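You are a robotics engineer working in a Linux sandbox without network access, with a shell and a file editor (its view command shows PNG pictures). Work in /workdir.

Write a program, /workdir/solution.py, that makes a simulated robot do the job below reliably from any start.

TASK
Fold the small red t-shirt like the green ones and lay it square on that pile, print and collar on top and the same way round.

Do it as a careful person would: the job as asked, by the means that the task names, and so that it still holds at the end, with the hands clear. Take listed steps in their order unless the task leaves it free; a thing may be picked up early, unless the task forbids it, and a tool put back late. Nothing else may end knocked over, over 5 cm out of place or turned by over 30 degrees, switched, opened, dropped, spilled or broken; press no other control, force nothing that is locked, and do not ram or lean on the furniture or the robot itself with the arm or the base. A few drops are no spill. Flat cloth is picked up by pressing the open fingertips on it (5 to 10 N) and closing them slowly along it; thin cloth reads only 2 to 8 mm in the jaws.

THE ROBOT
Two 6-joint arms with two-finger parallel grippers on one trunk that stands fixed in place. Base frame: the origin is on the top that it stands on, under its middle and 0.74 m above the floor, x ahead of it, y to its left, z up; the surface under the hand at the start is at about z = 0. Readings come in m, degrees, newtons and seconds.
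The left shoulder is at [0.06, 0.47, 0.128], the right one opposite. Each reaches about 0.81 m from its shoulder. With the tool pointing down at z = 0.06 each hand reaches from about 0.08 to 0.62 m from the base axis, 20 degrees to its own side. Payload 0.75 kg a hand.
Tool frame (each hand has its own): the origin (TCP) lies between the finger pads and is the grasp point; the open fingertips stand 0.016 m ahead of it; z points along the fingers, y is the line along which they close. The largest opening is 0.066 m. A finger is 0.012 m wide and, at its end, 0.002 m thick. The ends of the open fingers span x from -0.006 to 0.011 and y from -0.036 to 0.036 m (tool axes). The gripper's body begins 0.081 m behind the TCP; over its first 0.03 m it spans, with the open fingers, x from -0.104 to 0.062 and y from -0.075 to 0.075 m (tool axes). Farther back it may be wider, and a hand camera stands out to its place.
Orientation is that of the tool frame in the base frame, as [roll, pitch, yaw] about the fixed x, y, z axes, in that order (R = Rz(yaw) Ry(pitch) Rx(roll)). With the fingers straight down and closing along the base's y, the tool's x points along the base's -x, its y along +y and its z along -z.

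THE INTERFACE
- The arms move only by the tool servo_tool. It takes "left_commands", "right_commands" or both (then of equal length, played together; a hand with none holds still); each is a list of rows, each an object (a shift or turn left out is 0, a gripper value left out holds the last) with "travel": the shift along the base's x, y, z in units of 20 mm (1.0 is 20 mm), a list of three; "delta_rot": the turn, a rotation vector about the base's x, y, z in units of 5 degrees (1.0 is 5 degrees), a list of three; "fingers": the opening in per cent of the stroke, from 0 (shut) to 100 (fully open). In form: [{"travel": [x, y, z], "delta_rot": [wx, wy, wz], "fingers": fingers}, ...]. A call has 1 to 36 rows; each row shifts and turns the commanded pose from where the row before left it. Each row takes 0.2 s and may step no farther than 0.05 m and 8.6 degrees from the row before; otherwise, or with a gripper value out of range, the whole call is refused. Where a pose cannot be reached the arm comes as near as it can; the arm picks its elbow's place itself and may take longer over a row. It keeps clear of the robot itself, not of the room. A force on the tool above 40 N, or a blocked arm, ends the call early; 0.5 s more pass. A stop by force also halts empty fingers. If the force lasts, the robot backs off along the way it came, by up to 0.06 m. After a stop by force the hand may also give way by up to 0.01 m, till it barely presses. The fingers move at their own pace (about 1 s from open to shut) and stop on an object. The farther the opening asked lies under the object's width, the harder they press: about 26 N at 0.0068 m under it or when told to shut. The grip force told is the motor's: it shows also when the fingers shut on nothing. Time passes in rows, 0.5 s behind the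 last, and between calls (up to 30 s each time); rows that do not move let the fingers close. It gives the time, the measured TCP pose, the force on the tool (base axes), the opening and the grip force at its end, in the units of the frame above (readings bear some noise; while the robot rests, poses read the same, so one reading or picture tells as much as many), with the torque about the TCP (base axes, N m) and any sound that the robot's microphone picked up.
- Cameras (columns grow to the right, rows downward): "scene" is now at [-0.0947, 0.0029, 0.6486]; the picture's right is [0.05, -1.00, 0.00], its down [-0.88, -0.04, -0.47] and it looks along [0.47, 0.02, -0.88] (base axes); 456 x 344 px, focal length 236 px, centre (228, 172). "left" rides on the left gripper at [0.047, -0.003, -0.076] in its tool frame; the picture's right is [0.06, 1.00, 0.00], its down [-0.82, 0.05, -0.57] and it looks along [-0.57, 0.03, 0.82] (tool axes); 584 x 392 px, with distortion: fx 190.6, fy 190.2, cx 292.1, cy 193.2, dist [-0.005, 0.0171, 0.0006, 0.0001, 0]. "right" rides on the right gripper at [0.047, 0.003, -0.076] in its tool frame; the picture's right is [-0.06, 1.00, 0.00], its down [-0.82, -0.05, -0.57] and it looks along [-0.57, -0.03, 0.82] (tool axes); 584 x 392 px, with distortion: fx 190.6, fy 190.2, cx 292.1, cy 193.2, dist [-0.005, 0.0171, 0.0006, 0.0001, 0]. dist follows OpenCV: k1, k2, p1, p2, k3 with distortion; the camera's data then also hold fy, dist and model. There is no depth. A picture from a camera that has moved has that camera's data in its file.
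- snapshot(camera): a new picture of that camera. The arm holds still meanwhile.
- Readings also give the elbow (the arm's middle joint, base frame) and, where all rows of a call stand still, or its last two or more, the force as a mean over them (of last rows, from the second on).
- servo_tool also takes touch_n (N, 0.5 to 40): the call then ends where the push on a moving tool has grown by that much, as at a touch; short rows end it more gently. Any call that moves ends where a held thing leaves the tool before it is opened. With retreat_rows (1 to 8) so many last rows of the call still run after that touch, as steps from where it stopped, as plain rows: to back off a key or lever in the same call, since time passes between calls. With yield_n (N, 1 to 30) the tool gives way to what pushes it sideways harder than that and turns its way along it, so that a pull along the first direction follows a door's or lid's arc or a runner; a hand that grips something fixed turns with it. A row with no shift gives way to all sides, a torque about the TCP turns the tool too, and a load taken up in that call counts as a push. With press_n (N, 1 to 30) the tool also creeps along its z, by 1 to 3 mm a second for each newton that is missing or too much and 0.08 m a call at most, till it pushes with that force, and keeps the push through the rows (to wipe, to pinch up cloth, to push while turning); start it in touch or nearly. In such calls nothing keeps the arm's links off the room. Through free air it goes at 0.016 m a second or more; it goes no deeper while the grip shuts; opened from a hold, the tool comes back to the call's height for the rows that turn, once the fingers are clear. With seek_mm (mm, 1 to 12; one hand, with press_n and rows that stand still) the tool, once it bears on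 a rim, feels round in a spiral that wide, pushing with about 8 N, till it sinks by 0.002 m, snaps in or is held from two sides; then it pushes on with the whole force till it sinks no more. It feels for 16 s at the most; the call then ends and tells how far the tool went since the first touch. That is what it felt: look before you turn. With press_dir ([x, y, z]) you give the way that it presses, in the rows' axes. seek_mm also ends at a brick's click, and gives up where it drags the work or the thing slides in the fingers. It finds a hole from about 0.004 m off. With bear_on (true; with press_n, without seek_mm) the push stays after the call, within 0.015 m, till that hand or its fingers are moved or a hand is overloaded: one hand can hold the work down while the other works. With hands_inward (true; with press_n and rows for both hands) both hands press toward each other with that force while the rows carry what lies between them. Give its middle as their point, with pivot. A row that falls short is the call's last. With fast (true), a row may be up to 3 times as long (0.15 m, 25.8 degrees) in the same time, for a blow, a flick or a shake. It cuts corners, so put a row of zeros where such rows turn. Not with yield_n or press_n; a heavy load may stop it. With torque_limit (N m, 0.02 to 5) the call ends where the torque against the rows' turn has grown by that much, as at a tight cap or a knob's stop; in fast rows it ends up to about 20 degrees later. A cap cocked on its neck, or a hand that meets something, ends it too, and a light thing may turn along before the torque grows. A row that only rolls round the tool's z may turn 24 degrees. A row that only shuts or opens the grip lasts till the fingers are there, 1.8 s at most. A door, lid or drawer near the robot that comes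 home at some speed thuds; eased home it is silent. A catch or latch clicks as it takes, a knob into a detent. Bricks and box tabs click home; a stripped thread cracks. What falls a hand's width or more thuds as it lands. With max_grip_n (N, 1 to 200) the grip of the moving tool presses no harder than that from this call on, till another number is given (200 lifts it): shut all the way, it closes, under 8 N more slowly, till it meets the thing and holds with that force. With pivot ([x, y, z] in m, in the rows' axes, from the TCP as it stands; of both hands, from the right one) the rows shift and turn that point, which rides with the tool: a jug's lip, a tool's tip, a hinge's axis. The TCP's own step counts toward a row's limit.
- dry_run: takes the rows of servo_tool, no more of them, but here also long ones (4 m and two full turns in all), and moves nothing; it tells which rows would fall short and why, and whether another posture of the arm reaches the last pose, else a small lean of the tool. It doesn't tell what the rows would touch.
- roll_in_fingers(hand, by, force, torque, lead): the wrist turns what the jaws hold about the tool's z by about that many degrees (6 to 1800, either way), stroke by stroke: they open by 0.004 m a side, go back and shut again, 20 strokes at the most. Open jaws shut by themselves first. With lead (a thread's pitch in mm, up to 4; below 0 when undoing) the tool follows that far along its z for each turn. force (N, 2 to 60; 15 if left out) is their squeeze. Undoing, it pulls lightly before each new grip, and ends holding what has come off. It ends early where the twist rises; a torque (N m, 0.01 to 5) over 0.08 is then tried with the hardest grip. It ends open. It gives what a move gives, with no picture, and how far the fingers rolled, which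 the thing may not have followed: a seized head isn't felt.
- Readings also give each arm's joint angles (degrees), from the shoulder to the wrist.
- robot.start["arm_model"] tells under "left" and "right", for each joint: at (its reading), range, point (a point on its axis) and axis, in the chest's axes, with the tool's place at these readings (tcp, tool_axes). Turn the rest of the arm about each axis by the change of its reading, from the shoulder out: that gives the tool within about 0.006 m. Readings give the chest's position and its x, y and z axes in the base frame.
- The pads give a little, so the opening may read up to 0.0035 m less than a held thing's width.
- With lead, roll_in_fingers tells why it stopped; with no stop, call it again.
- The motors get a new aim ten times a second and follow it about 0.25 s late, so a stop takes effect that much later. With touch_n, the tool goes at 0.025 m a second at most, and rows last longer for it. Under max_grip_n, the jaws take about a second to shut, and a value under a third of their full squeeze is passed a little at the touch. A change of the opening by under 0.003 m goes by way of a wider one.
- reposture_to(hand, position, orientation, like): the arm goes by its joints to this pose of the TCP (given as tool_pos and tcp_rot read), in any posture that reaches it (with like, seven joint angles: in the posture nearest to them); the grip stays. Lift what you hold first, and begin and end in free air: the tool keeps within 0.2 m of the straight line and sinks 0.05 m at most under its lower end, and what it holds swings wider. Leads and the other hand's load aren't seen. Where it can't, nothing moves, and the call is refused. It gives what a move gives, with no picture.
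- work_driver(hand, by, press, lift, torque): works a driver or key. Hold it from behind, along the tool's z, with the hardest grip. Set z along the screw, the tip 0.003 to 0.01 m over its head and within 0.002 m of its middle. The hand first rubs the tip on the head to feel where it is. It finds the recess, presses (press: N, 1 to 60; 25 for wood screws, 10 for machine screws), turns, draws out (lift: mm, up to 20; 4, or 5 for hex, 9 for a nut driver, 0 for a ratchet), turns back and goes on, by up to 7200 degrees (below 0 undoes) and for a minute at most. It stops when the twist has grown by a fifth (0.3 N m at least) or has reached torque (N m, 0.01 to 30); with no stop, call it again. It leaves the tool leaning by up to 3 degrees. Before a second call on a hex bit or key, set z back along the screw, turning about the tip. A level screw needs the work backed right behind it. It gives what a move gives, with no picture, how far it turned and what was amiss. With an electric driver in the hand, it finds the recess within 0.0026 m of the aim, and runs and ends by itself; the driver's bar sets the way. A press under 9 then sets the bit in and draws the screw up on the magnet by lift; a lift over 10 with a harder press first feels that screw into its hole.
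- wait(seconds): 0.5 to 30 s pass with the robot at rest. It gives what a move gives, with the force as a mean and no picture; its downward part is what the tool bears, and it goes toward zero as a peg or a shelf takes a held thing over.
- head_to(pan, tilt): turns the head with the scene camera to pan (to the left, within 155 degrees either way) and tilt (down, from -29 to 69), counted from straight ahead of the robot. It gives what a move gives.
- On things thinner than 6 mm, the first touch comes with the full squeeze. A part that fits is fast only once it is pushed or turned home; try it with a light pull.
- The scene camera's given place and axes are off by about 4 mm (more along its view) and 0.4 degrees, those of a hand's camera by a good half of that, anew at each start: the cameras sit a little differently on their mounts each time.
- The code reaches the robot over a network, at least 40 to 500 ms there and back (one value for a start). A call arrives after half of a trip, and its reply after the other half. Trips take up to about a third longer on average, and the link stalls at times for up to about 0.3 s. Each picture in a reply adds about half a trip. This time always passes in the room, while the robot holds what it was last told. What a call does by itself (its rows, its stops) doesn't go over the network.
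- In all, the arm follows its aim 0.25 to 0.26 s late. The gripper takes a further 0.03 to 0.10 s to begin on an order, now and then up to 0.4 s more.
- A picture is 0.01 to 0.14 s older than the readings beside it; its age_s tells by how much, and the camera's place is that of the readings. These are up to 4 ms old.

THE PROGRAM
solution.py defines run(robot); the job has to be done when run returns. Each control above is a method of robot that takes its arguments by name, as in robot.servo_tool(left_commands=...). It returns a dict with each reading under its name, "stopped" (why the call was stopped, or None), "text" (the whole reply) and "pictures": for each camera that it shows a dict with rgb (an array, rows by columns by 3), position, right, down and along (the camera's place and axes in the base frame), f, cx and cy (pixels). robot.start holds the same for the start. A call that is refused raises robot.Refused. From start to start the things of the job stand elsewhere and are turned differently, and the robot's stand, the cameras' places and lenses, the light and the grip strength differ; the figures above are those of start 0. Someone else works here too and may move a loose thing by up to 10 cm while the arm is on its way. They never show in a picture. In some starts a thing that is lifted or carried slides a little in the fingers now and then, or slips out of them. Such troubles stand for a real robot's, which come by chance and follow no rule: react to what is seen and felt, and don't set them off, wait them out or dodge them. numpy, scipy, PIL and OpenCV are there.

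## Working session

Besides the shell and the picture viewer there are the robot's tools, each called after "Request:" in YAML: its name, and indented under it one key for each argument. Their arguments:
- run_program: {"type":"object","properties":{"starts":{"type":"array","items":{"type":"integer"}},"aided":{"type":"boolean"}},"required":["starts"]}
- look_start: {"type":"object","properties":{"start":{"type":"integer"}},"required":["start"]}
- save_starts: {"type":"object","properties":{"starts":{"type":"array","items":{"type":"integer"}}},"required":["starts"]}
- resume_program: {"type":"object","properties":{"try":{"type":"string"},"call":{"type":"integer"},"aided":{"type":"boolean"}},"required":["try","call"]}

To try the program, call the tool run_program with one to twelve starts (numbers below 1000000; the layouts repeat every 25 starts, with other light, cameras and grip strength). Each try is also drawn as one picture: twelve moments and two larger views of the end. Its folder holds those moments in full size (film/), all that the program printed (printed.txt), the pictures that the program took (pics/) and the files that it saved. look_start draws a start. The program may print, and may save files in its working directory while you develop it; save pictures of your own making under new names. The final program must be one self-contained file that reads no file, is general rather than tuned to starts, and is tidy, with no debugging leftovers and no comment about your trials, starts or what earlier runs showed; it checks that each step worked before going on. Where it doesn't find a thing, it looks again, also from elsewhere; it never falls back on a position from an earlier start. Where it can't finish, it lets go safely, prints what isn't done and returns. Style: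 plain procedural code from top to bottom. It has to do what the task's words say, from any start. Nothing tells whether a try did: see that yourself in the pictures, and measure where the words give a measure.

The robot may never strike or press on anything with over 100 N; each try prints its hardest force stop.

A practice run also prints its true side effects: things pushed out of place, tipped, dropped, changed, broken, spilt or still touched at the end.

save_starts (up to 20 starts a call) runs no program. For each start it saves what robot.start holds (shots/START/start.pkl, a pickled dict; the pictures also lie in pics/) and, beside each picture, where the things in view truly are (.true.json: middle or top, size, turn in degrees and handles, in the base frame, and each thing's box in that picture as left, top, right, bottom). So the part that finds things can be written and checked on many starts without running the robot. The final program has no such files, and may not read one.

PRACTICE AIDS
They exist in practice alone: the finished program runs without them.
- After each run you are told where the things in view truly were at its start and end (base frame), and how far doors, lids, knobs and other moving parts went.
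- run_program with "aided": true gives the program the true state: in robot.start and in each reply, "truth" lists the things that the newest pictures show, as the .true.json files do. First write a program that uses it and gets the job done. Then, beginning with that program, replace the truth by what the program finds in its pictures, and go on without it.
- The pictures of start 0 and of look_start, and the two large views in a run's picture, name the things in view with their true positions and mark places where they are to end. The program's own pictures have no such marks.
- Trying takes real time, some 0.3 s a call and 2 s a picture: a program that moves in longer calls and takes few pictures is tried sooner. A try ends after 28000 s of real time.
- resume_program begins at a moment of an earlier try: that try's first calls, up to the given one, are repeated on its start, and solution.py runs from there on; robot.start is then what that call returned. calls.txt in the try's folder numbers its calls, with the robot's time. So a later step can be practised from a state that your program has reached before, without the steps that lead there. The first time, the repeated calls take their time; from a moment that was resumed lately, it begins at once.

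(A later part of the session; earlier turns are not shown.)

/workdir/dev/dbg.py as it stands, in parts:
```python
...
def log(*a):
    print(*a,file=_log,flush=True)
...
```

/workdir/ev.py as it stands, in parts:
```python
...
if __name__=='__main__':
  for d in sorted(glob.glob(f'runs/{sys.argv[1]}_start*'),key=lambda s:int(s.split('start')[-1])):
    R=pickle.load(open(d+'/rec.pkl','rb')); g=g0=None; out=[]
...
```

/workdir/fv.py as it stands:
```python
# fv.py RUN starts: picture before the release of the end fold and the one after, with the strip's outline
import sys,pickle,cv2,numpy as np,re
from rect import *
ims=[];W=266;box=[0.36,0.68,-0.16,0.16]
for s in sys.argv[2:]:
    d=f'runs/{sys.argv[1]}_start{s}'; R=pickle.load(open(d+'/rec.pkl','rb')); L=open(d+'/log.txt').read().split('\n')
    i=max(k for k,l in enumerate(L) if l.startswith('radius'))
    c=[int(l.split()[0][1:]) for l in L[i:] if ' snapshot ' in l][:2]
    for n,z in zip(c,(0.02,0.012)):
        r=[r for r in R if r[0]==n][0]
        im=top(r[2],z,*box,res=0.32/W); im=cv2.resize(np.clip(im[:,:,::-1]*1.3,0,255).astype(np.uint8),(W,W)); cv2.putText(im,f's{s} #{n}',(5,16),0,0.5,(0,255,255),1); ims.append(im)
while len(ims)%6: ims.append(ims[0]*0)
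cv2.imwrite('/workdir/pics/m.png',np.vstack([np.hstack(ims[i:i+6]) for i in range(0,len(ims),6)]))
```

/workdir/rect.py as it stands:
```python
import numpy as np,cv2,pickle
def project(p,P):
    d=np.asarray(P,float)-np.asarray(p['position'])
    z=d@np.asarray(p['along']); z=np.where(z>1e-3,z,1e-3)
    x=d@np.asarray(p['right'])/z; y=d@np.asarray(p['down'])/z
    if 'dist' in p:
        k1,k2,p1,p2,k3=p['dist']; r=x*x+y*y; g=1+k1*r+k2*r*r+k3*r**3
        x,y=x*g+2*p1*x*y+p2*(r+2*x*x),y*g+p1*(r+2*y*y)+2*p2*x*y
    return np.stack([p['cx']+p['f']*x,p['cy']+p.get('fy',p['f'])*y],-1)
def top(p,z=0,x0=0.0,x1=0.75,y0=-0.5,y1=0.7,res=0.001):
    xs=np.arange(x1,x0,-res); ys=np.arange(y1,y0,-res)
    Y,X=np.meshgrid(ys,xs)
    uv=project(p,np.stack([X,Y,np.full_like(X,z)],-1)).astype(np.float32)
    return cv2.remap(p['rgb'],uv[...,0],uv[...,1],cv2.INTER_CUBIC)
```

Request:
run_program:
  starts: [176,178,179,180,184,185,200,202,206,207,208,211]
  aided: true

```text
start 176: the program ran to its end; ended at 195 s after 134 calls; force stops 0; side effects: none; picture: runs/027_start176/film.png
truly, at the start (base frame, m): small red t-shirt middle [0.382, -0.046, 0.002], its own corners (two of the hem, then the upper outer ends) [[0.13, -0.18, 0.002], [0.175, 0.15, 0.002], [0.529, 0.189, 0.003], [0.462, -0.311, 0.003]], the middle of its top edge [0.583, -0.073, 0.002], 100% lying open; folded green t-shirt middle [0.314, 0.426, 0.031], turned -99.0 degrees; folded green t-shirt middle [0.324, 0.423, 0.01], turned -102.0 degrees
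truly, at the end (base frame, m): small red t-shirt middle [0.299, 0.424, 0.054], its own corners (two of the hem, then the upper outer ends) [[0.412, 0.462, 0.052], [0.383, 0.4, 0.055], [0.29, 0.429, 0.048], [0.314, 0.374, 0.066]], the middle of its top edge [0.398, 0.399, 0.053], 27% lying open; folded green t-shirt middle [0.314, 0.427, 0.031], turned -99.0 degrees; folded green t-shirt middle [0.324, 0.423, 0.01], turned -102.0 degrees; blue work shorts middle [0.325, -0.528, 0.027], its own corners (two of the hem, then the upper outer ends) [[0.363, -0.485, 0.002], [0.236, -0.49, 0.001], [0.296, -0.487, 0.013], [0.325, -0.439, 0.001]], the middle of its top edge [0.184, -0.504, 0.034], 24% lying open; brown sample box right back ear middle [0.351, 0.679, 0.002], turned to 0.0 degrees (shut 90.0, open 0.0); brown sample box right lid wing middle [0.448, 0.69, 0.002], turned to 0.0 degrees (shut 90.0, open 0.0); brown sample box right side middle [0.253, 0.679, 0.002], turned to 0.0 degrees (shut 90.0, open 0.0)
truly, parts that move: brown sample box right back ear turns from 90 (shut) to 0 (open) degrees: 0 at the start, 0 to 0 on the way, 0 at the end; brown sample box right lid wing turns from 90 (shut) to 0 (open) degrees: 0 at the start, 0 to 0 on the way, 0 at the end; brown sample box right side turns from 90 (shut) to 0 (open) degrees: 0 at the start, 0 to 0 on the way, 0 at the end; brown sample box right front ear turns from 90 (shut) to 0 (open) degrees: -0 at the start, -0 to -0 on the way, -0 at the end; brown sample box back wall turns from 90 (shut) to 0 (open) degrees: -0 at the start, -0 to -0 on the way, -0 at the end; brown sample box lid turns from 90 (shut) to 0 (open) degrees: 0 at the start, 0 to 0 on the way, 0 at the end; brown sample box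 front wall turns from 90 (shut) to 0 (open) degrees: -0 at the start, -0 to -0 on the way, -0 at the end; brown sample box wall top turns from 90 (shut) to 0 (open) degrees: -0 at the start, -0 to -0 on the way, -0 at the end
The shirt lies folded on the pile.

start 178: the program ran to its end; ended at 247 s after 147 calls; force stops 0; side effects: none; picture: runs/027_start178/film.png
truly, at the start (base frame, m): small red t-shirt middle [0.416, 0.153, 0.002], its own corners (two of the hem, then the upper outer ends) [[0.175, 0.001, 0.002], [0.195, 0.333, 0.002], [0.546, 0.398, 0.003], [0.515, -0.106, 0.003]], the middle of its top edge [0.618, 0.141, 0.002], 100% lying open; folded green t-shirt middle [0.289, 0.603, 0.031], turned -78.0 degrees; folded green t-shirt middle [0.3, 0.616, 0.01], turned -80.0 degrees; blue work shorts middle [0.325, -0.328, 0.027], its own corners (two of the hem, then the upper outer ends) [[0.363, -0.285, 0.002], [0.236, -0.29, 0.001], [0.296, -0.287, 0.013], [0.325, -0.239, 0.001]], the middle of its top edge [0.184, -0.304, 0.034], 24% lying open
truly, at the end (base frame, m): small red t-shirt middle [0.276, 0.606, 0.052], its own corners (two of the hem, then the upper outer ends) [[0.361, 0.664, 0.051], [0.378, 0.594, 0.052], [0.293, 0.627, 0.052], [0.304, 0.566, 0.05]], the middle of its top edge [0.382, 0.632, 0.046], 28% lying open; blue work shorts middle [0.325, -0.328, 0.027], its own corners (two of the hem, then the upper outer ends) [[0.363, -0.285, 0.002], [0.236, -0.29, 0.001], [0.295, -0.287, 0.013], [0.325, -0.239, 0.001]], the middle of its top edge [0.184, -0.304, 0.034], 24% lying open; folded green t-shirt middle [0.288, 0.604, 0.031], turned -77.0 degrees; folded green t-shirt middle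 [0.3, 0.616, 0.01], turned -80.0 degrees
truly, parts that move: brown sample box right lid wing turns from 90 (shut) to 0 (open) degrees: 0 at the start, 0 to 0 on the way, 0 at the end; brown sample box right back ear turns from 90 (shut) to 0 (open) degrees: 0 at the start, 0 to 0 on the way, 0 at the end; brown sample box right side turns from 90 (shut) to 0 (open) degrees: 0 at the start, 0 to 0 on the way, 0 at the end; brown sample box right front ear turns from 90 (shut) to 0 (open) degrees: -0 at the start, -0 to -0 on the way, -0 at the end; brown sample box back wall turns from 90 (shut) to 0 (open) degrees: -0 at the start, -0 to -0 on the way, -0 at the end; brown sample box lid turns from 90 (shut) to 0 (open) degrees: 0 at the start, 0 to 0 on the way, 0 at the end; brown sample box front wall turns from 90 (shut) to 0 (open) degrees: -0 at the start, -0 to -0 on the way, -0 at the end; brown sample box wall top turns from 90 (shut) to 0 (open) degrees: -0 at the start, -0 to -0 on the way, -0 at the end
The shirt lies folded on the pile.

start 179: the program ran to its end; ended at 215 s after 138 calls; force stops 0; side effects: none; picture: runs/027_start179/film.png
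truly, at the start (base frame, m): small red t-shirt middle [0.422, 0.155, 0.002], its own corners (two of the hem, then the upper outer ends) [[0.214, -0.041, 0.002], [0.171, 0.29, 0.002], [0.503, 0.42, 0.003], [0.568, -0.08, 0.003]], the middle of its top edge [0.623, 0.181, 0.002], 100% lying open; blue work shorts middle [0.325, -0.328, 0.027], its own corners (two of the hem, then the upper outer ends) [[0.363, -0.285, 0.002], [0.236, -0.29, 0.001], [0.295, -0.288, 0.013], [0.325, -0.239, 0.001]], the middle of its top edge [0.184, -0.304, 0.034], 24% lying open; folded green t-shirt middle [0.261, 0.639, 0.031], turned -102.0 degrees; folded green t-shirt middle [0.27, 0.637, 0.01], turned -104.0 degrees
truly, at the end (base frame, m): small red t-shirt middle [0.251, 0.644, 0.053], its own corners (two of the hem, then the upper outer ends) [[0.349, 0.644, 0.051], [0.336, 0.576, 0.05], [0.297, 0.668, 0.057], [0.216, 0.626, 0.046]], the middle of its top edge [0.361, 0.627, 0.048], 28% lying open; blue work shorts middle [0.325, -0.328, 0.027], its own corners (two of the hem, then the upper outer ends) [[0.363, -0.285, 0.002], [0.236, -0.29, 0.001], [0.295, -0.288, 0.013], [0.325, -0.239, 0.001]], the middle of its top edge [0.184, -0.304, 0.034], 24% lying open; folded green t-shirt middle [0.26, 0.64, 0.031], turned -101.0 degrees; folded green t-shirt middle [0.27, 0.637, 0.01], turned -104.0 degrees
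truly, parts that move: brown sample box right back ear turns from 90 (shut) to 0 (open) degrees: 0 at the start, 0 to 0 on the way, 0 at the end; brown sample box right lid wing turns from 90 (shut) to 0 (open) degrees: 0 at the start, 0 to 0 on the way, 0 at the end; brown sample box right side turns from 90 (shut) to 0 (open) degrees: 0 at the start, 0 to 0 on the way, 0 at the end; brown sample box right front ear turns from 90 (shut) to 0 (open) degrees: -0 at the start, -0 to -0 on the way, -0 at the end; brown sample box back wall turns from 90 (shut) to 0 (open) degrees: -0 at the start, -0 to -0 on the way, -0 at the end; brown sample box lid turns from 90 (shut) to 0 (open) degrees: 0 at the start, 0 to 0 on the way, 0 at the end; brown sample box inner wall turns from 90 (shut) to 0 (open) degrees: -0 at the start, -0 to -0 on the way, -0 at the end; brown sample box front wall turns from 90 (shut) to 0 (open) degrees: -0 at the start, -0 to -0 on the way, -0 at the end
The shirt lies folded on the pile.

start 180: the program ran to its end; ended at 235 s after 135 calls; force stops 0; side effects: none; picture: runs/027_start180/film.png
truly, at the start (base frame, m): small red t-shirt middle [0.412, 0.048, 0.002], its own corners (two of the hem, then the upper outer ends) [[0.149, -0.062, 0.002], [0.224, 0.262, 0.002], [0.58, 0.268, 0.003], [0.467, -0.224, 0.003]], the middle of its top edge [0.61, 0.002, 0.002], 100% lying open; folded green t-shirt middle [0.295, 0.535, 0.031], turned -79.0 degrees; folded green t-shirt middle [0.306, 0.547, 0.01], turned -82.0 degrees; blue work shorts middle [0.325, -0.428, 0.027], its own corners (two of the hem, then the upper outer ends) [[0.363, -0.385, 0.002], [0.236, -0.39, 0.001], [0.296, -0.387, 0.013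], [0.325, -0.339, 0.001]], the middle of its top edge [0.184, -0.404, 0.034], 24% lying open
truly, at the end (base frame, m): small red t-shirt middle [0.274, 0.528, 0.054], its own corners (two of the hem, then the upper outer ends) [[0.369, 0.558, 0.051], [0.376, 0.508, 0.052], [0.292, 0.593, 0.055], [0.239, 0.491, 0.054]], the middle of its top edge [0.384, 0.549, 0.048], 26% lying open; blue work shorts middle [0.325, -0.428, 0.027], its own corners (two of the hem, then the upper outer ends) [[0.363, -0.385, 0.002], [0.236, -0.39, 0.001], [0.296, -0.387, 0.013], [0.325, -0.339, 0.001]], the middle of its top edge [0.184, -0.404, 0.034], 24% lying open; folded green t-shirt middle [0.295, 0.535, 0.031], turned -79.0 degrees; folded green t-shirt middle [0.306, 0.547, 0.01], turned -82.0 degrees
truly, parts that move: brown sample box right lid wing turns from 90 (shut) to 0 (open) degrees: 0 at the start, 0 to 0 on the way, 0 at the end; brown sample box right back ear turns from 90 (shut) to 0 (open) degrees: 0 at the start, 0 to 0 on the way, 0 at the end; brown sample box right side turns from 90 (shut) to 0 (open) degrees: 0 at the start, 0 to 0 on the way, 0 at the end; brown sample box right front ear turns from 90 (shut) to 0 (open) degrees: -0 at the start, -0 to -0 on the way, -0 at the end; brown sample box back wall turns from 90 (shut) to 0 (open) degrees: -0 at the start, -0 to -0 on the way, -0 at the end; brown sample box lid turns from 90 (shut) to 0 (open) degrees: 0 at the start, 0 to 0 on the way, 0 at the end; brown sample box lid flap turns from 90 (shut) to 0 (open) degrees: 0 at the start, 0 to 0 on the way, 0 at the end; brown sample box inner wall turns from 90 (shut) to 0 (open) degrees: -0 at the start, -0 to -0 on the way, -0 at the end
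The shirt lies folded on the pile.

start 184: the program ran to its end; ended at 245 s after 137 calls; force stops 0; side effects: none; picture: runs/027_start184/film.png
truly, at the start (base frame, m): small red t-shirt middle [0.341, -0.077, 0.002], its own corners (two of the hem, then the upper outer ends) [[0.103, -0.235, 0.002], [0.116, 0.098, 0.002], [0.464, 0.17, 0.002], [0.446, -0.334, 0.003]], the middle of its top edge [0.544, -0.085, 0.002], 100% lying open; folded green t-shirt middle [0.304, 0.318, 0.031], turned -92.0 degrees; folded green t-shirt middle [0.314, 0.319, 0.01], turned -94.0 degrees
truly, at the end (base frame, m): small red t-shirt middle [0.297, 0.321, 0.053], its own corners (two of the hem, then the upper outer ends) [[0.383, 0.367, 0.051], [0.391, 0.296, 0.051], [0.317, 0.356, 0.047], [0.327, 0.272, 0.055]], the middle of its top edge [0.407, 0.316, 0.044], 29% lying open; folded green t-shirt middle [0.304, 0.318, 0.031], turned -92.0 degrees; folded green t-shirt middle [0.314, 0.319, 0.01], turned -94.0 degrees; blue work shorts middle [0.325, -0.578, 0.027], its own corners (two of the hem, then the upper outer ends) [[0.363, -0.535, 0.002], [0.236, -0.54, 0.001], [0.296, -0.537, 0.013], [0.325, -0.489, 0.001]], the middle of its top edge [0.184, -0.554, 0.034], 24% lying open; brown sample box right back ear middle [0.351, 0.629, 0.002], turned to 0.0 degrees (shut 90.0, open 0.0); brown sample box right lid wing middle [0.448, 0.64, 0.002], turned to 0.0 degrees (shut 90.0, open 0.0); brown sample box right side middle [0.253, 0.629, 0.002], turned to 0.0 degrees (shut 90.0, open 0.0); brown sample box right front ear middle [0.153, 0.629, 0.002], turned to -0.0 degrees (shut 90.0, open 0.0)
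truly, parts that move: brown sample box right back ear turns from 90 (shut) to 0 (open) degrees: 0 at the start, 0 to 0 on the way, 0 at the end; brown sample box right lid wing turns from 90 (shut) to 0 (open) degrees: 0 at the start, 0 to 0 on the way, 0 at the end; brown sample box right side turns from 90 (shut) to 0 (open) degrees: 0 at the start, 0 to 0 on the way, 0 at the end; brown sample box right front ear turns from 90 (shut) to 0 (open) degrees: -0 at the start, -0 to -0 on the way, -0 at the end; brown sample box back wall turns from 90 (shut) to 0 (open) degrees: -0 at the start, -0 to -0 on the way, -0 at the end; brown sample box lid turns from 90 (shut) to 0 (open) degrees: 0 at the start, 0 to 0 on the way, 0 at the end; brown sample box front wall turns from 90 (shut) to 0 (open) degrees: -0 at the start, -0 to -0 on the way, -0 at the end; brown sample box inner wall turns from 90 (shut) to 0 (open) degrees: -0 at the start, -0 to -0 on the way, -0 at the end
The shirt lies folded on the pile.

start 185: the program ran to its end; ended at 208 s after 139 calls; force stops 0; side effects: none; picture: runs/027_start185/film.png
truly, at the start (base frame, m): small red t-shirt middle [0.341, -0.033, 0.002], its own corners (two of the hem, then the upper outer ends) [[0.148, -0.243, 0.002], [0.08, 0.083, 0.002], [0.402, 0.238, 0.003], [0.505, -0.256, 0.003]], the middle of its top edge [0.539, 0.009, 0.002], 100% lying open; folded green t-shirt middle [0.371, 0.443, 0.031], turned -82.0 degrees; folded green t-shirt middle [0.383, 0.453, 0.01], turned -85.0 degrees; blue work shorts middle [0.325, -0.528, 0.027], its own corners (two of the hem, then the upper outer ends) [[0.363, -0.485, 0.002], [0.236, -0.49, 0.001], [0.295, -0.488, 0.013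], [0.325, -0.439, 0.001]], the middle of its top edge [0.184, -0.504, 0.034], 24% lying open
truly, at the end (base frame, m): small red t-shirt middle [0.362, 0.441, 0.053], its own corners (two of the hem, then the upper outer ends) [[0.45, 0.488, 0.051], [0.461, 0.438, 0.051], [0.382, 0.486, 0.05], [0.39, 0.407, 0.055]], the middle of its top edge [0.469, 0.453, 0.049], 27% lying open; folded green t-shirt middle [0.371, 0.443, 0.031], turned -82.0 degrees; folded green t-shirt middle [0.383, 0.453, 0.01], turned -85.0 degrees; blue work shorts middle [0.325, -0.528, 0.027], its own corners (two of the hem, then the upper outer ends) [[0.363, -0.485, 0.002], [0.236, -0.49, 0.001], [0.295, -0.488, 0.013], [0.325, -0.439, 0.001]], the middle of its top edge [0.184, -0.504, 0.034], 24% lying open; brown sample box right back ear middle [0.352, 0.679, 0.002], turned to 0.0 degrees (shut 90.0, open 0.0); brown sample box right lid wing middle [0.449, 0.689, 0.002], turned to 0.0 degrees (shut 90.0, open 0.0); brown sample box right side middle [0.253, 0.679, 0.002], turned to 0.0 degrees (shut 90.0, open 0.0)
truly, parts that move: brown sample box right back ear turns from 90 (shut) to 0 (open) degrees: 0 at the start, 0 to 0 on the way, 0 at the end; brown sample box right lid wing turns from 90 (shut) to 0 (open) degrees: 0 at the start, 0 to 0 on the way, 0 at the end; brown sample box right side turns from 90 (shut) to 0 (open) degrees: 0 at the start, 0 to 0 on the way, 0 at the end; brown sample box lid flap turns from 90 (shut) to 0 (open) degrees: 0 at the start, 0 to 0 on the way, 0 at the end; brown sample box lid turns from 90 (shut) to 0 (open) degrees: 0 at the start, 0 to 0 on the way, 0 at the end; brown sample box right front ear turns from 90 (shut) to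 0 (open) degrees: -0 at the start, -0 to -0 on the way, -0 at the end; brown sample box back wall turns from 90 (shut) to 0 (open) degrees: -0 at the start, -0 to -0 on the way, -0 at the end; brown sample box front wall turns from 90 (shut) to 0 (open) degrees: -0 at the start, -0 to -0 on the way, -0 at the end
The shirt lies folded on the pile.

start 200: the program ran to its end; ended at 197 s after 137 calls; force stops 0; side effects: none; picture: runs/027_start200/film.png
truly, at the start (base frame, m): small red t-shirt middle [0.392, -0.041, 0.002], its own corners (two of the hem, then the upper outer ends) [[0.232, -0.277, 0.002], [0.117, 0.035, 0.002], [0.412, 0.236, 0.003], [0.587, -0.238, 0.003]], the middle of its top edge [0.582, 0.029, 0.002], 100% lying open; folded green t-shirt middle [0.414, 0.424, 0.031], turned -108.0 degrees; folded green t-shirt middle [0.423, 0.425, 0.01], turned -110.0 degrees; blue work shorts middle [0.325, -0.528, 0.027], its own corners (two of the hem, then the upper outer ends) [[0.363, -0.485, 0.002], [0.236, -0.49, 0.001], [0.296, -0.487, 0.013], [0.325, -0.439, 0.001]], the middle of its top edge [0.184, -0.504, 0.034], 24% lying open
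truly, at the end (base frame, m): small red t-shirt middle [0.397, 0.431, 0.053], its own corners (two of the hem, then the upper outer ends) [[0.513, 0.419, 0.056], [0.475, 0.344, 0.055], [0.436, 0.464, 0.065], [0.373, 0.449, 0.054]], the middle of its top edge [0.494, 0.41, 0.047], 29% lying open; folded green t-shirt middle [0.413, 0.424, 0.031], turned -108.0 degrees; folded green t-shirt middle [0.423, 0.425, 0.01], turned -110.0 degrees; blue work shorts middle [0.325, -0.528, 0.027], its own corners (two of the hem, then the upper outer ends) [[0.363, -0.485, 0.002], [0.236, -0.49, 0.001], [0.296, -0.487, 0.013], [0.325, -0.439, 0.001]], the middle of its top edge [0.184, -0.504, 0.034], 24% lying open; brown sample box right back ear middle [0.351, 0.679, 0.002], turned to 0.0 degrees (shut 90.0, open 0.0); brown sample box right lid wing middle [0.448, 0.69, 0.002], turned to 0.0 degrees (shut 90.0, open 0.0); brown sample box right side middle [0.253, 0.679, 0.002], turned to 0.0 degrees (shut 90.0, open 0.0)
truly, parts that move: brown sample box right back ear turns from 90 (shut) to 0 (open) degrees: 0 at the start, 0 to 0 on the way, 0 at the end; brown sample box right lid wing turns from 90 (shut) to 0 (open) degrees: 0 at the start, 0 to 0 on the way, 0 at the end; brown sample box right side turns from 90 (shut) to 0 (open) degrees: 0 at the start, 0 to 0 on the way, 0 at the end; brown sample box lid turns from 90 (shut) to 0 (open) degrees: 0 at the start, 0 to 0 on the way, 0 at the end; brown sample box lid flap turns from 90 (shut) to 0 (open) degrees: 0 at the start, 0 to 0 on the way, 0 at the end; brown sample box back wall turns from 90 (shut) to 0 (open) degrees: -0 at the start, -0 to -0 on the way, -0 at the end; brown sample box right front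 ear turns from 90 (shut) to 0 (open) degrees: -0 at the start, -0 to -0 on the way, -0 at the end; brown sample box front wall turns from 90 (shut) to 0 (open) degrees: -0 at the start, -0 to -0 on the way, -0 at the end
The shirt lies folded on the pile.

start 202: the program ran to its end; ended at 194 s after 135 calls; force stops 0; side effects: none; picture: runs/027_start202/film.png
truly, at the start (base frame, m): small red t-shirt middle [0.38, -0.025, 0.002], its own corners (two of the hem, then the upper outer ends) [[0.152, -0.197, 0.002], [0.145, 0.136, 0.002], [0.489, 0.23, 0.003], [0.5, -0.275, 0.003]], the middle of its top edge [0.583, -0.02, 0.002], 100% lying open; folded green t-shirt middle [0.303, 0.406, 0.031], turned -87.0 degrees; folded green t-shirt middle [0.314, 0.412, 0.01], turned -89.0 degrees; blue work shorts middle [0.325, -0.528, 0.027], its own corners (two of the hem, then the upper outer ends) [[0.363, -0.485, 0.002], [0.236, -0.49, 0.001], [0.295, -0.488, 0.013], [0.325, -0.439, 0.001]], the middle of its top edge [0.184, -0.504, 0.034], 24% lying open
truly, at the end (base frame, m): small red t-shirt middle [0.287, 0.407, 0.053], its own corners (two of the hem, then the upper outer ends) [[0.391, 0.458, 0.057], [0.38, 0.391, 0.056], [0.289, 0.384, 0.047], [0.313, 0.374, 0.062]], the middle of its top edge [0.391, 0.413, 0.051], 28% lying open; folded green t-shirt middle [0.301, 0.407, 0.031], turned -86.0 degrees; blue work shorts middle [0.325, -0.528, 0.027], its own corners (two of the hem, then the upper outer ends) [[0.363, -0.485, 0.002], [0.236, -0.49, 0.001], [0.295, -0.488, 0.013], [0.325, -0.439, 0.001]], the middle of its top edge [0.184, -0.504, 0.034], 24% lying open; folded green t-shirt middle [0.314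, 0.412, 0.01], turned -89.0 degrees; brown sample box right back ear middle [0.352, 0.679, 0.002], turned to 0.0 degrees (shut 90.0, open 0.0); brown sample box right lid wing middle [0.449, 0.689, 0.002], turned to 0.0 degrees (shut 90.0, open 0.0); brown sample box right side middle [0.253, 0.679, 0.002], turned to 0.0 degrees (shut 90.0, open 0.0)
truly, parts that move: brown sample box right back ear turns from 90 (shut) to 0 (open) degrees: 0 at the start, 0 to 0 on the way, 0 at the end; brown sample box right lid wing turns from 90 (shut) to 0 (open) degrees: 0 at the start, 0 to 0 on the way, 0 at the end; brown sample box right side turns from 90 (shut) to 0 (open) degrees: 0 at the start, 0 to 0 on the way, 0 at the end; brown sample box right front ear turns from 90 (shut) to 0 (open) degrees: -0 at the start, -0 to -0 on the way, -0 at the end; brown sample box back wall turns from 90 (shut) to 0 (open) degrees: -0 at the start, -0 to -0 on the way, -0 at the end; brown sample box front wall turns from 90 (shut) to 0 (open) degrees: -0 at the start, -0 to -0 on the way, -0 at the end; brown sample box lid turns from 90 (shut) to 0 (open) degrees: 0 at the start, 0 to 0 on the way, 0 at the end; brown sample box wall top turns from 90 (shut) to 0 (open) degrees: -0 at the start, -0 to -0 on the way, -0 at the end
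The shirt lies folded on the pile.

start 206: the program ran to its end; ended at 203 s after 137 calls; force stops 0; side effects: none; picture: runs/027_start206/film.png
truly, at the start (base frame, m): small red t-shirt middle [0.414, -0.04, 0.002], its own corners (two of the hem, then the upper outer ends) [[0.219, -0.248, 0.002], [0.155, 0.079, 0.002], [0.478, 0.23, 0.003], [0.575, -0.265, 0.003]], the middle of its top edge [0.613, -0.001, 0.002], 100% lying open; folded green t-shirt middle [0.316, 0.422, 0.031], turned -94.0 degrees; folded green t-shirt middle [0.326, 0.421, 0.01], turned -97.0 degrees; blue work shorts middle [0.325, -0.528, 0.027], its own corners (two of the hem, then the upper outer ends) [[0.363, -0.485, 0.002], [0.236, -0.49, 0.001], [0.296, -0.487, 0.013], [0.325, -0.439, 0.001]], the middle of its top edge [0.184, -0.504, 0.034], 24% lying open
truly, at the end (base frame, m): small red t-shirt middle [0.302, 0.423, 0.054], its own corners (two of the hem, then the upper outer ends) [[0.404, 0.438, 0.056], [0.389, 0.37, 0.052], [0.34, 0.462, 0.055], [0.281, 0.427, 0.048]], the middle of its top edge [0.411, 0.42, 0.049], 27% lying open; folded green t-shirt middle [0.316, 0.422, 0.031], turned -94.0 degrees; folded green t-shirt middle [0.326, 0.421, 0.01], turned -97.0 degrees; blue work shorts middle [0.325, -0.528, 0.027], its own corners (two of the hem, then the upper outer ends) [[0.363, -0.485, 0.002], [0.236, -0.49, 0.001], [0.296, -0.487, 0.013], [0.325, -0.439, 0.001]], the middle of its top edge [0.184, -0.504, 0.034], 24% lying open; brown sample box right back ear middle [0.351, 0.679, 0.002], turned to 0.0 degrees (shut 90.0, open 0.0); brown sample box right lid wing middle [0.448, 0.69, 0.002], turned to 0.0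 degrees (shut 90.0, open 0.0); brown sample box right side middle [0.253, 0.679, 0.002], turned to 0.0 degrees (shut 90.0, open 0.0)
truly, parts that move: brown sample box right back ear turns from 90 (shut) to 0 (open) degrees: 0 at the start, 0 to 0 on the way, 0 at the end; brown sample box right lid wing turns from 90 (shut) to 0 (open) degrees: 0 at the start, 0 to 0 on the way, 0 at the end; brown sample box right side turns from 90 (shut) to 0 (open) degrees: 0 at the start, 0 to 0 on the way, 0 at the end; brown sample box right front ear turns from 90 (shut) to 0 (open) degrees: -0 at the start, -0 to -0 on the way, -0 at the end; brown sample box back wall turns from 90 (shut) to 0 (open) degrees: -0 at the start, -0 to -0 on the way, -0 at the end; brown sample box lid turns from 90 (shut) to 0 (open) degrees: 0 at the start, 0 to 0 on the way, 0 at the end; brown sample box front wall turns from 90 (shut) to 0 (open) degrees: -0 at the start, -0 to -0 on the way, -0 at the end; brown sample box lid flap turns from 90 (shut) to 0 (open) degrees: 0 at the start, 0 to 0 on the way, 0 at the end
The shirt lies folded on the pile.

start 207: the program ran to its end; ended at 250 s after 141 calls; force stops 0; side effects: none; picture: runs/027_start207/film.png
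truly, at the start (base frame, m): small red t-shirt middle [0.439, 0.158, 0.002], its own corners (two of the hem, then the upper outer ends) [[0.227, -0.033, 0.002], [0.191, 0.298, 0.002], [0.526, 0.421, 0.003], [0.58, -0.081, 0.003]], the middle of its top edge [0.641, 0.18, 0.002], 100% lying open; blue work shorts middle [0.325, -0.328, 0.027], its own corners (two of the hem, then the upper outer ends) [[0.363, -0.285, 0.002], [0.236, -0.29, 0.001], [0.295, -0.288, 0.013], [0.325, -0.239, 0.001]], the middle of its top edge [0.184, -0.304, 0.034], 24% lying open; folded green t-shirt middle [0.294, 0.633, 0.031], turned -87.0 degrees; folded green t-shirt middle [0.306, 0.639, 0.01], turned -89.0 degrees
truly, at the end (base frame, m): small red t-shirt middle [0.277, 0.631, 0.053], its own corners (two of the hem, then the upper outer ends) [[0.382, 0.661, 0.051], [0.382, 0.585, 0.053], [0.299, 0.653, 0.053], [0.271, 0.578, 0.05]], the middle of its top edge [0.388, 0.651, 0.05], 27% lying open; blue work shorts middle [0.325, -0.328, 0.027], its own corners (two of the hem, then the upper outer ends) [[0.363, -0.285, 0.002], [0.236, -0.29, 0.001], [0.295, -0.288, 0.013], [0.325, -0.239, 0.001]], the middle of its top edge [0.184, -0.304, 0.034], 24% lying open; folded green t-shirt middle [0.294, 0.633, 0.031], turned -87.0 degrees; folded green t-shirt middle [0.306, 0.639, 0.01], turned -89.0 degrees
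truly, parts that move: brown sample box right lid wing turns from 90 (shut) to 0 (open) degrees: 0 at the start, 0 to 0 on the way, 0 at the end; brown sample box right back ear turns from 90 (shut) to 0 (open) degrees: 0 at the start, 0 to 0 on the way, 0 at the end; brown sample box right side turns from 90 (shut) to 0 (open) degrees: 0 at the start, 0 to 0 on the way, 0 at the end; brown sample box lid turns from 90 (shut) to 0 (open) degrees: 0 at the start, 0 to 0 on the way, 0 at the end; brown sample box back wall turns from 90 (shut) to 0 (open) degrees: -0 at the start, -0 to -0 on the way, -0 at the end; brown sample box lid flap turns from 90 (shut) to 0 (open) degrees: 0 at the start, 0 to 0 on the way, 0 at the end; brown sample box right front ear turns from 90 (shut) to 0 (open) degrees: -0 at the start, -0 to -0 on the way, -0 at the end
The shirt lies folded on the pile.

start 208: the program ran to its end; ended at 227 s after 135 calls; force stops 0; side effects: none; picture: runs/027_start208/film.png
truly, at the start (base frame, m): small red t-shirt middle [0.417, 0.003, 0.002], its own corners (two of the hem, then the upper outer ends) [[0.24, -0.221, 0.002], [0.149, 0.1, 0.002], [0.459, 0.277, 0.003], [0.596, -0.209, 0.003]], the middle of its top edge [0.612, 0.058, 0.002], 100% lying open; folded green t-shirt middle [0.298, 0.4, 0.031], turned -120.0 degrees; folded green t-shirt middle [0.307, 0.403, 0.01], turned -122.0 degrees; blue work shorts middle [0.325, -0.528, 0.027], its own corners (two of the hem, then the upper outer ends) [[0.363, -0.485, 0.002], [0.236, -0.49, 0.001], [0.296, -0.487, 0.013], [0.325, -0.439, 0.001]], the middle of its top edge [0.184, -0.504, 0.034], 24% lying open
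truly, at the end (base frame, m): small red t-shirt middle [0.286, 0.404, 0.053], its own corners (two of the hem, then the upper outer ends) [[0.392, 0.399, 0.053], [0.355, 0.324, 0.051], [0.311, 0.445, 0.049], [0.293, 0.346, 0.056]], the middle of its top edge [0.373, 0.334, 0.046], 28% lying open; folded green t-shirt middle [0.298, 0.4, 0.031], turned -120.0 degrees; blue work shorts middle [0.325, -0.528, 0.027], its own corners (two of the hem, then the upper outer ends) [[0.363, -0.485, 0.002], [0.236, -0.49, 0.001], [0.296, -0.487, 0.013], [0.325, -0.439, 0.001]], the middle of its top edge [0.184, -0.504, 0.034], 24% lying open; folded green t-shirt middle [0.307, 0.403, 0.01], turned -122.0 degrees; brown sample box right back ear middle [0.351, 0.679, 0.002], turned to 0.0 degrees (shut 90.0, open 0.0); brown sample box right lid wing middle [0.448, 0.69, 0.002], turned to 0.0 degrees (shut 90.0, open 0.0); brown sample box right side middle [0.253, 0.679, 0.002], turned to 0.0 degrees (shut 90.0, open 0.0)
truly, parts that move: brown sample box right back ear turns from 90 (shut) to 0 (open) degrees: 0 at the start, 0 to 0 on the way, 0 at the end; brown sample box right lid wing turns from 90 (shut) to 0 (open) degrees: 0 at the start, 0 to 0 on the way, 0 at the end; brown sample box right side turns from 90 (shut) to 0 (open) degrees: 0 at the start, 0 to 0 on the way, 0 at the end; brown sample box right front ear turns from 90 (shut) to 0 (open) degrees: -0 at the start, -0 to -0 on the way, -0 at the end; brown sample box back wall turns from 90 (shut) to 0 (open) degrees: -0 at the start, -0 to -0 on the way, -0 at the end; brown sample box lid turns from 90 (shut) to 0 (open) degrees: 0 at the start, 0 to 0 on the way, 0 at the end; brown sample box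 front wall turns from 90 (shut) to 0 (open) degrees: -0 at the start, -0 to -0 on the way, -0 at the end; brown sample box wall top turns from 90 (shut) to 0 (open) degrees: -0 at the start, -0 to -0 on the way, -0 at the end
The shirt lies folded on the pile.

start 211: the program ran to its end; ended at 197 s after 136 calls; force stops 0; side effects: none; picture: runs/027_start211/film.png
truly, at the start (base frame, m): small red t-shirt middle [0.437, -0.019, 0.002], its own corners (two of the hem, then the upper outer ends) [[0.181, -0.145, 0.002], [0.236, 0.183, 0.002], [0.592, 0.211, 0.003], [0.509, -0.287, 0.003]], the middle of its top edge [0.637, -0.052, 0.002], 100% lying open; folded green t-shirt middle [0.376, 0.416, 0.031], turned -118.0 degrees; folded green t-shirt middle [0.385, 0.42, 0.01], turned -121.0 degrees; blue work shorts middle [0.325, -0.528, 0.027], its own corners (two of the hem, then the upper outer ends) [[0.363, -0.485, 0.002], [0.236, -0.49, 0.001], [0.295, -0.488, 0.013], [0.325, -0.439, 0.001]], the middle of its top edge [0.184, -0.504, 0.034], 24% lying open
truly, at the end (base frame, m): small red t-shirt middle [0.364, 0.42, 0.053], its own corners (two of the hem, then the upper outer ends) [[0.461, 0.406, 0.055], [0.439, 0.355, 0.051], [0.341, 0.412, 0.049], [0.364, 0.369, 0.062]], the middle of its top edge [0.455, 0.366, 0.049], 28% lying open; folded green t-shirt middle [0.376, 0.416, 0.031], turned -118.0 degrees; folded green t-shirt middle [0.385, 0.42, 0.01], turned -121.0 degrees; blue work shorts middle [0.325, -0.528, 0.027], its own corners (two of the hem, then the upper outer ends) [[0.363, -0.485, 0.002], [0.236, -0.49, 0.001], [0.295, -0.488, 0.013], [0.325, -0.439, 0.001]], the middle of its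 top edge [0.184, -0.504, 0.034], 24% lying open; brown sample box right back ear middle [0.352, 0.679, 0.002], turned to 0.0 degrees (shut 90.0, open 0.0); brown sample box right lid wing middle [0.449, 0.689, 0.002], turned to 0.0 degrees (shut 90.0, open 0.0); brown sample box right side middle [0.253, 0.679, 0.002], turned to 0.0 degrees (shut 90.0, open 0.0)
truly, parts that move: brown sample box right back ear turns from 90 (shut) to 0 (open) degrees: 0 at the start, 0 to 0 on the way, 0 at the end; brown sample box right lid wing turns from 90 (shut) to 0 (open) degrees: 0 at the start, 0 to 0 on the way, 0 at the end; brown sample box right side turns from 90 (shut) to 0 (open) degrees: 0 at the start, 0 to 0 on the way, 0 at the end; brown sample box right front ear turns from 90 (shut) to 0 (open) degrees: -0 at the start, -0 to -0 on the way, -0 at the end; brown sample box lid turns from 90 (shut) to 0 (open) degrees: 0 at the start, 0 to 0 on the way, 0 at the end; brown sample box back wall turns from 90 (shut) to 0 (open) degrees: -0 at the start, -0 to -0 on the way, -0 at the end; brown sample box lid flap turns from 90 (shut) to 0 (open) degrees: 0 at the start, 0 to 0 on the way, 0 at the end; brown sample box front wall turns from 90 (shut) to 0 (open) degrees: -0 at the start, -0 to -0 on the way, -0 at the end
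The shirt lies folded on the pile.
```

```bash
cd /workdir; cp dev/main.py dev/main_027.py; python3 ev.py 027; cat > tw.py <<'E'
# tw.py RUN: landing changes and tow steering
import re,sys,glob
for d in sorted(glob.glob(f'runs/{sys.argv[1]}_start*')):
    L=open(d+'/log.txt').read().split('\n')
    print(d[-3:],*[re.sub(r'\.\d*| +(?= )','',l.split('[')[1]) for l in L if l.startswith('change')][-2:],'|'.join(re.sub(r'0\.0*','',l[3:]) for l in L if l.startswith(('mid','off'))))
E
python3 tw.py 027; python3 fv.py 027 176 178 179 180 184 185 200 202 206 207 208 211; cp pics/m.png /tmp/a.png; python3 iv.py 6 027; python3 -c "
import cv2,numpy as np
a=cv2.imread('/tmp/a.png'); a=np.vstack([np.hstack([a[(k//3)*266:(k//3+1)*266,(k%3)*532:(k%3)*532+266] for k in range(r*6,r*6+6)]) for r in (0,1)])
cv2.imwrite('pics/m.png',np.vstack([a,cv2.imread('pics/m.png')]))"
```

```text
s176 #85  ang   7.9 L 192 W 176/193 skew   5 neck 194,-17 hem 185, 39 top 37 z 13
s176 #129 ang  -9.7 L 197 W 168/195 skew   6 neck 197,-12 hem 191, 31 top 76 z 54 | dang -0.7 near   9   1 left -11   0 right  10  -6 neck -27,-15
s178 #98  ang  -1.3 L 193 W 185/186 skew   1 neck 204,-13 hem 187, 12 top 35 z 12
s178 #142 ang  13.0 L 193 W 183/191 skew  -5 neck 204,  5 hem 191, -0 top 72 z 52 | dang -0.0 near   6  11 left  -2   3 right   5   0 neck -17,  6
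s179 #88  ang  -1.8 L 194 W 182/188 skew  -1 neck 209,  0 hem 190,-17 top 36 z 13
s179 #133 ang -13.1 L 201 W 182/177 skew  -3 neck 207, 12 hem 192,-21 top 74 z 53 | dang -2.1 near  11   8 left  -2 -11 right   5   1 neck -13,  7
s180 #86  ang   1.9 L 194 W 171/170 skew  -2 neck 207, -1 hem 184,-10 top 35 z 14
s180 #130 ang   7.6 L 198 W 167/172 skew   0 neck 203, 10 hem 190,-14 top 76 z 54 | dang -3.4 near   6  -4 left -12 -21 right  10  -5 neck -24, -3
s184 #88  ang   4.3 L 195 W 184/193 skew   2 neck 208,-10 hem 186, 17 top 36 z 12
s184 #132 ang   1.0 L 196 W 180/195 skew   7 neck 207, -9 hem 187, 16 top 73 z 53 | dang  3.0 near   9  12 left  -5  12 right   4   7 neck -11,  2
s185 #91  ang   0.6 L 192 W 176/190 skew  -7 neck 204, -8 hem 185, 24 top 41 z 13
s185 #134 ang   5.9 L 195 W 172/185 skew  -9 neck 203,  0 hem 190, 11 top 82 z 53 | dang -2.1 near   9  12 left  -5  -5 right  12  -2 neck -16, -4
s200 #90  ang -11.7 L 198 W 176/198 skew  -5 neck 194, 10 hem 196,-13 top 38 z 13
s200 #132 ang -22.6 L 205 W 168/194 skew  -5 neck 191, 24 hem 202,-26 top 77 z 53 | dang -4.6 near   8  -0 left  -7 -11 right  14 -15 neck -33, 12
s202 #87  ang   5.1 L 195 W 186/198 skew  -6 neck 201, -4 hem 191, 19 top 36 z 13
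s202 #130 ang   3.9 L 199 W 183/197 skew  -4 neck 201,  1 hem 196, 12 top 74 z 53 | dang -0.1 near   3   6 left  -4   2 right   2  -6 neck -24, -0
   GREEN MOVED [-0.002  0.001  0.   ] 1.0
s206 #89  ang  -0.3 L 198 W 175/185 skew   0 neck 205,  1 hem 187,-10 top 38 z 14
s206 #132 ang  -5.2 L 192 W 172/196 skew   2 neck 204, 12 hem 191,-17 top 77 z 54 | dang -1.2 near   8   2 left -12  -4 right   5 -10 neck -20,  5
s207 #93  ang  -4.9 L 192 W 174/190 skew -11 neck 206, 10 hem 188,-19 top 43 z 14
s207 #136 ang   1.7 L 197 W 169/191 skew -10 neck 202, 18 hem 195,-28 top 80 z 53 | dang -1.3 near   4  10 left -11  -4 right   9  -6 neck -20, 13
s208 #87  ang   0.6 L 204 W 180/170 skew   3 neck 208, -9 hem 187, 26 top 32 z 12
s208 #130 ang -31.1 L 196 W 177/186 skew  11 neck 206,-17 hem 192, 24 top 70 z 53 | dang -1.1 near  14  -0 left  -5  -4 right   7  -1 neck -17,-20
s211 #88  ang   4.0 L 187 W 187/196 skew  -4 neck 197, -8 hem 185, 14 top 36 z 13
s211 #131 ang -27.3 L 197 W 180/186 skew   2 neck 199, -8 hem 188, 11 top 74 z 53 | dang  0.7 near   8   9 left  -6  -1 right   3   3 neck -21, -7
176  8 12 9]  -1 -4 8]   -3 0| - 6| 5 7| -5 -3| [5 2 18] 6
178  5 1 -1]  5 0 9]   9 0| 3 -17| -5 -24| -6 -14| [-1 -1 -25] 3
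179 -0 -9 2 ]  -2 13 7]   - 0| 4 1| 3 -6| 3 -11| [-4 -4 -53] 9
180 11 8 4]   14 -16 3]   17 0| 1 -34| -11 -35| -8 -14| [3 8 65] 13
184 8 0 7]  10 5 -6]   6 0| 2 -11| -5 -15| -8 -4| [-6 -3 -24] 7
185  2 -2 2]  -4 17 0]   28 0| 4 -35| -8 -35| -1 -19| [-4 -4  1] 4
200  4 -20 12]  -10 3 4]   6 0| 3 -13| -5 -19| -1 -9| [5     62] 9
202  5 -2 -9]  -2 8 2]   -2 0| 3 4| -2 -1| -6 3| [-1 -1 -24] 3
206 15 -3 -9]  6 1 3]   1 0| 2 -3| - -7| -2 -7| [1 2 27] 5
207  4 0 -4]  -0 -4 4]   1 0| 2 -2| 2 -6| -2 -1| [-     2 -7] 3
208 -4 -6 8]  -3 5 -6]   7 0| 2 -13|  -17| -2 -18| [5 3 47] 9
211  4 -3 0]  3 5 7 ]   7 0| -1 -13| -3 -11| -4 -5| [ 5 -2  37] 8
```

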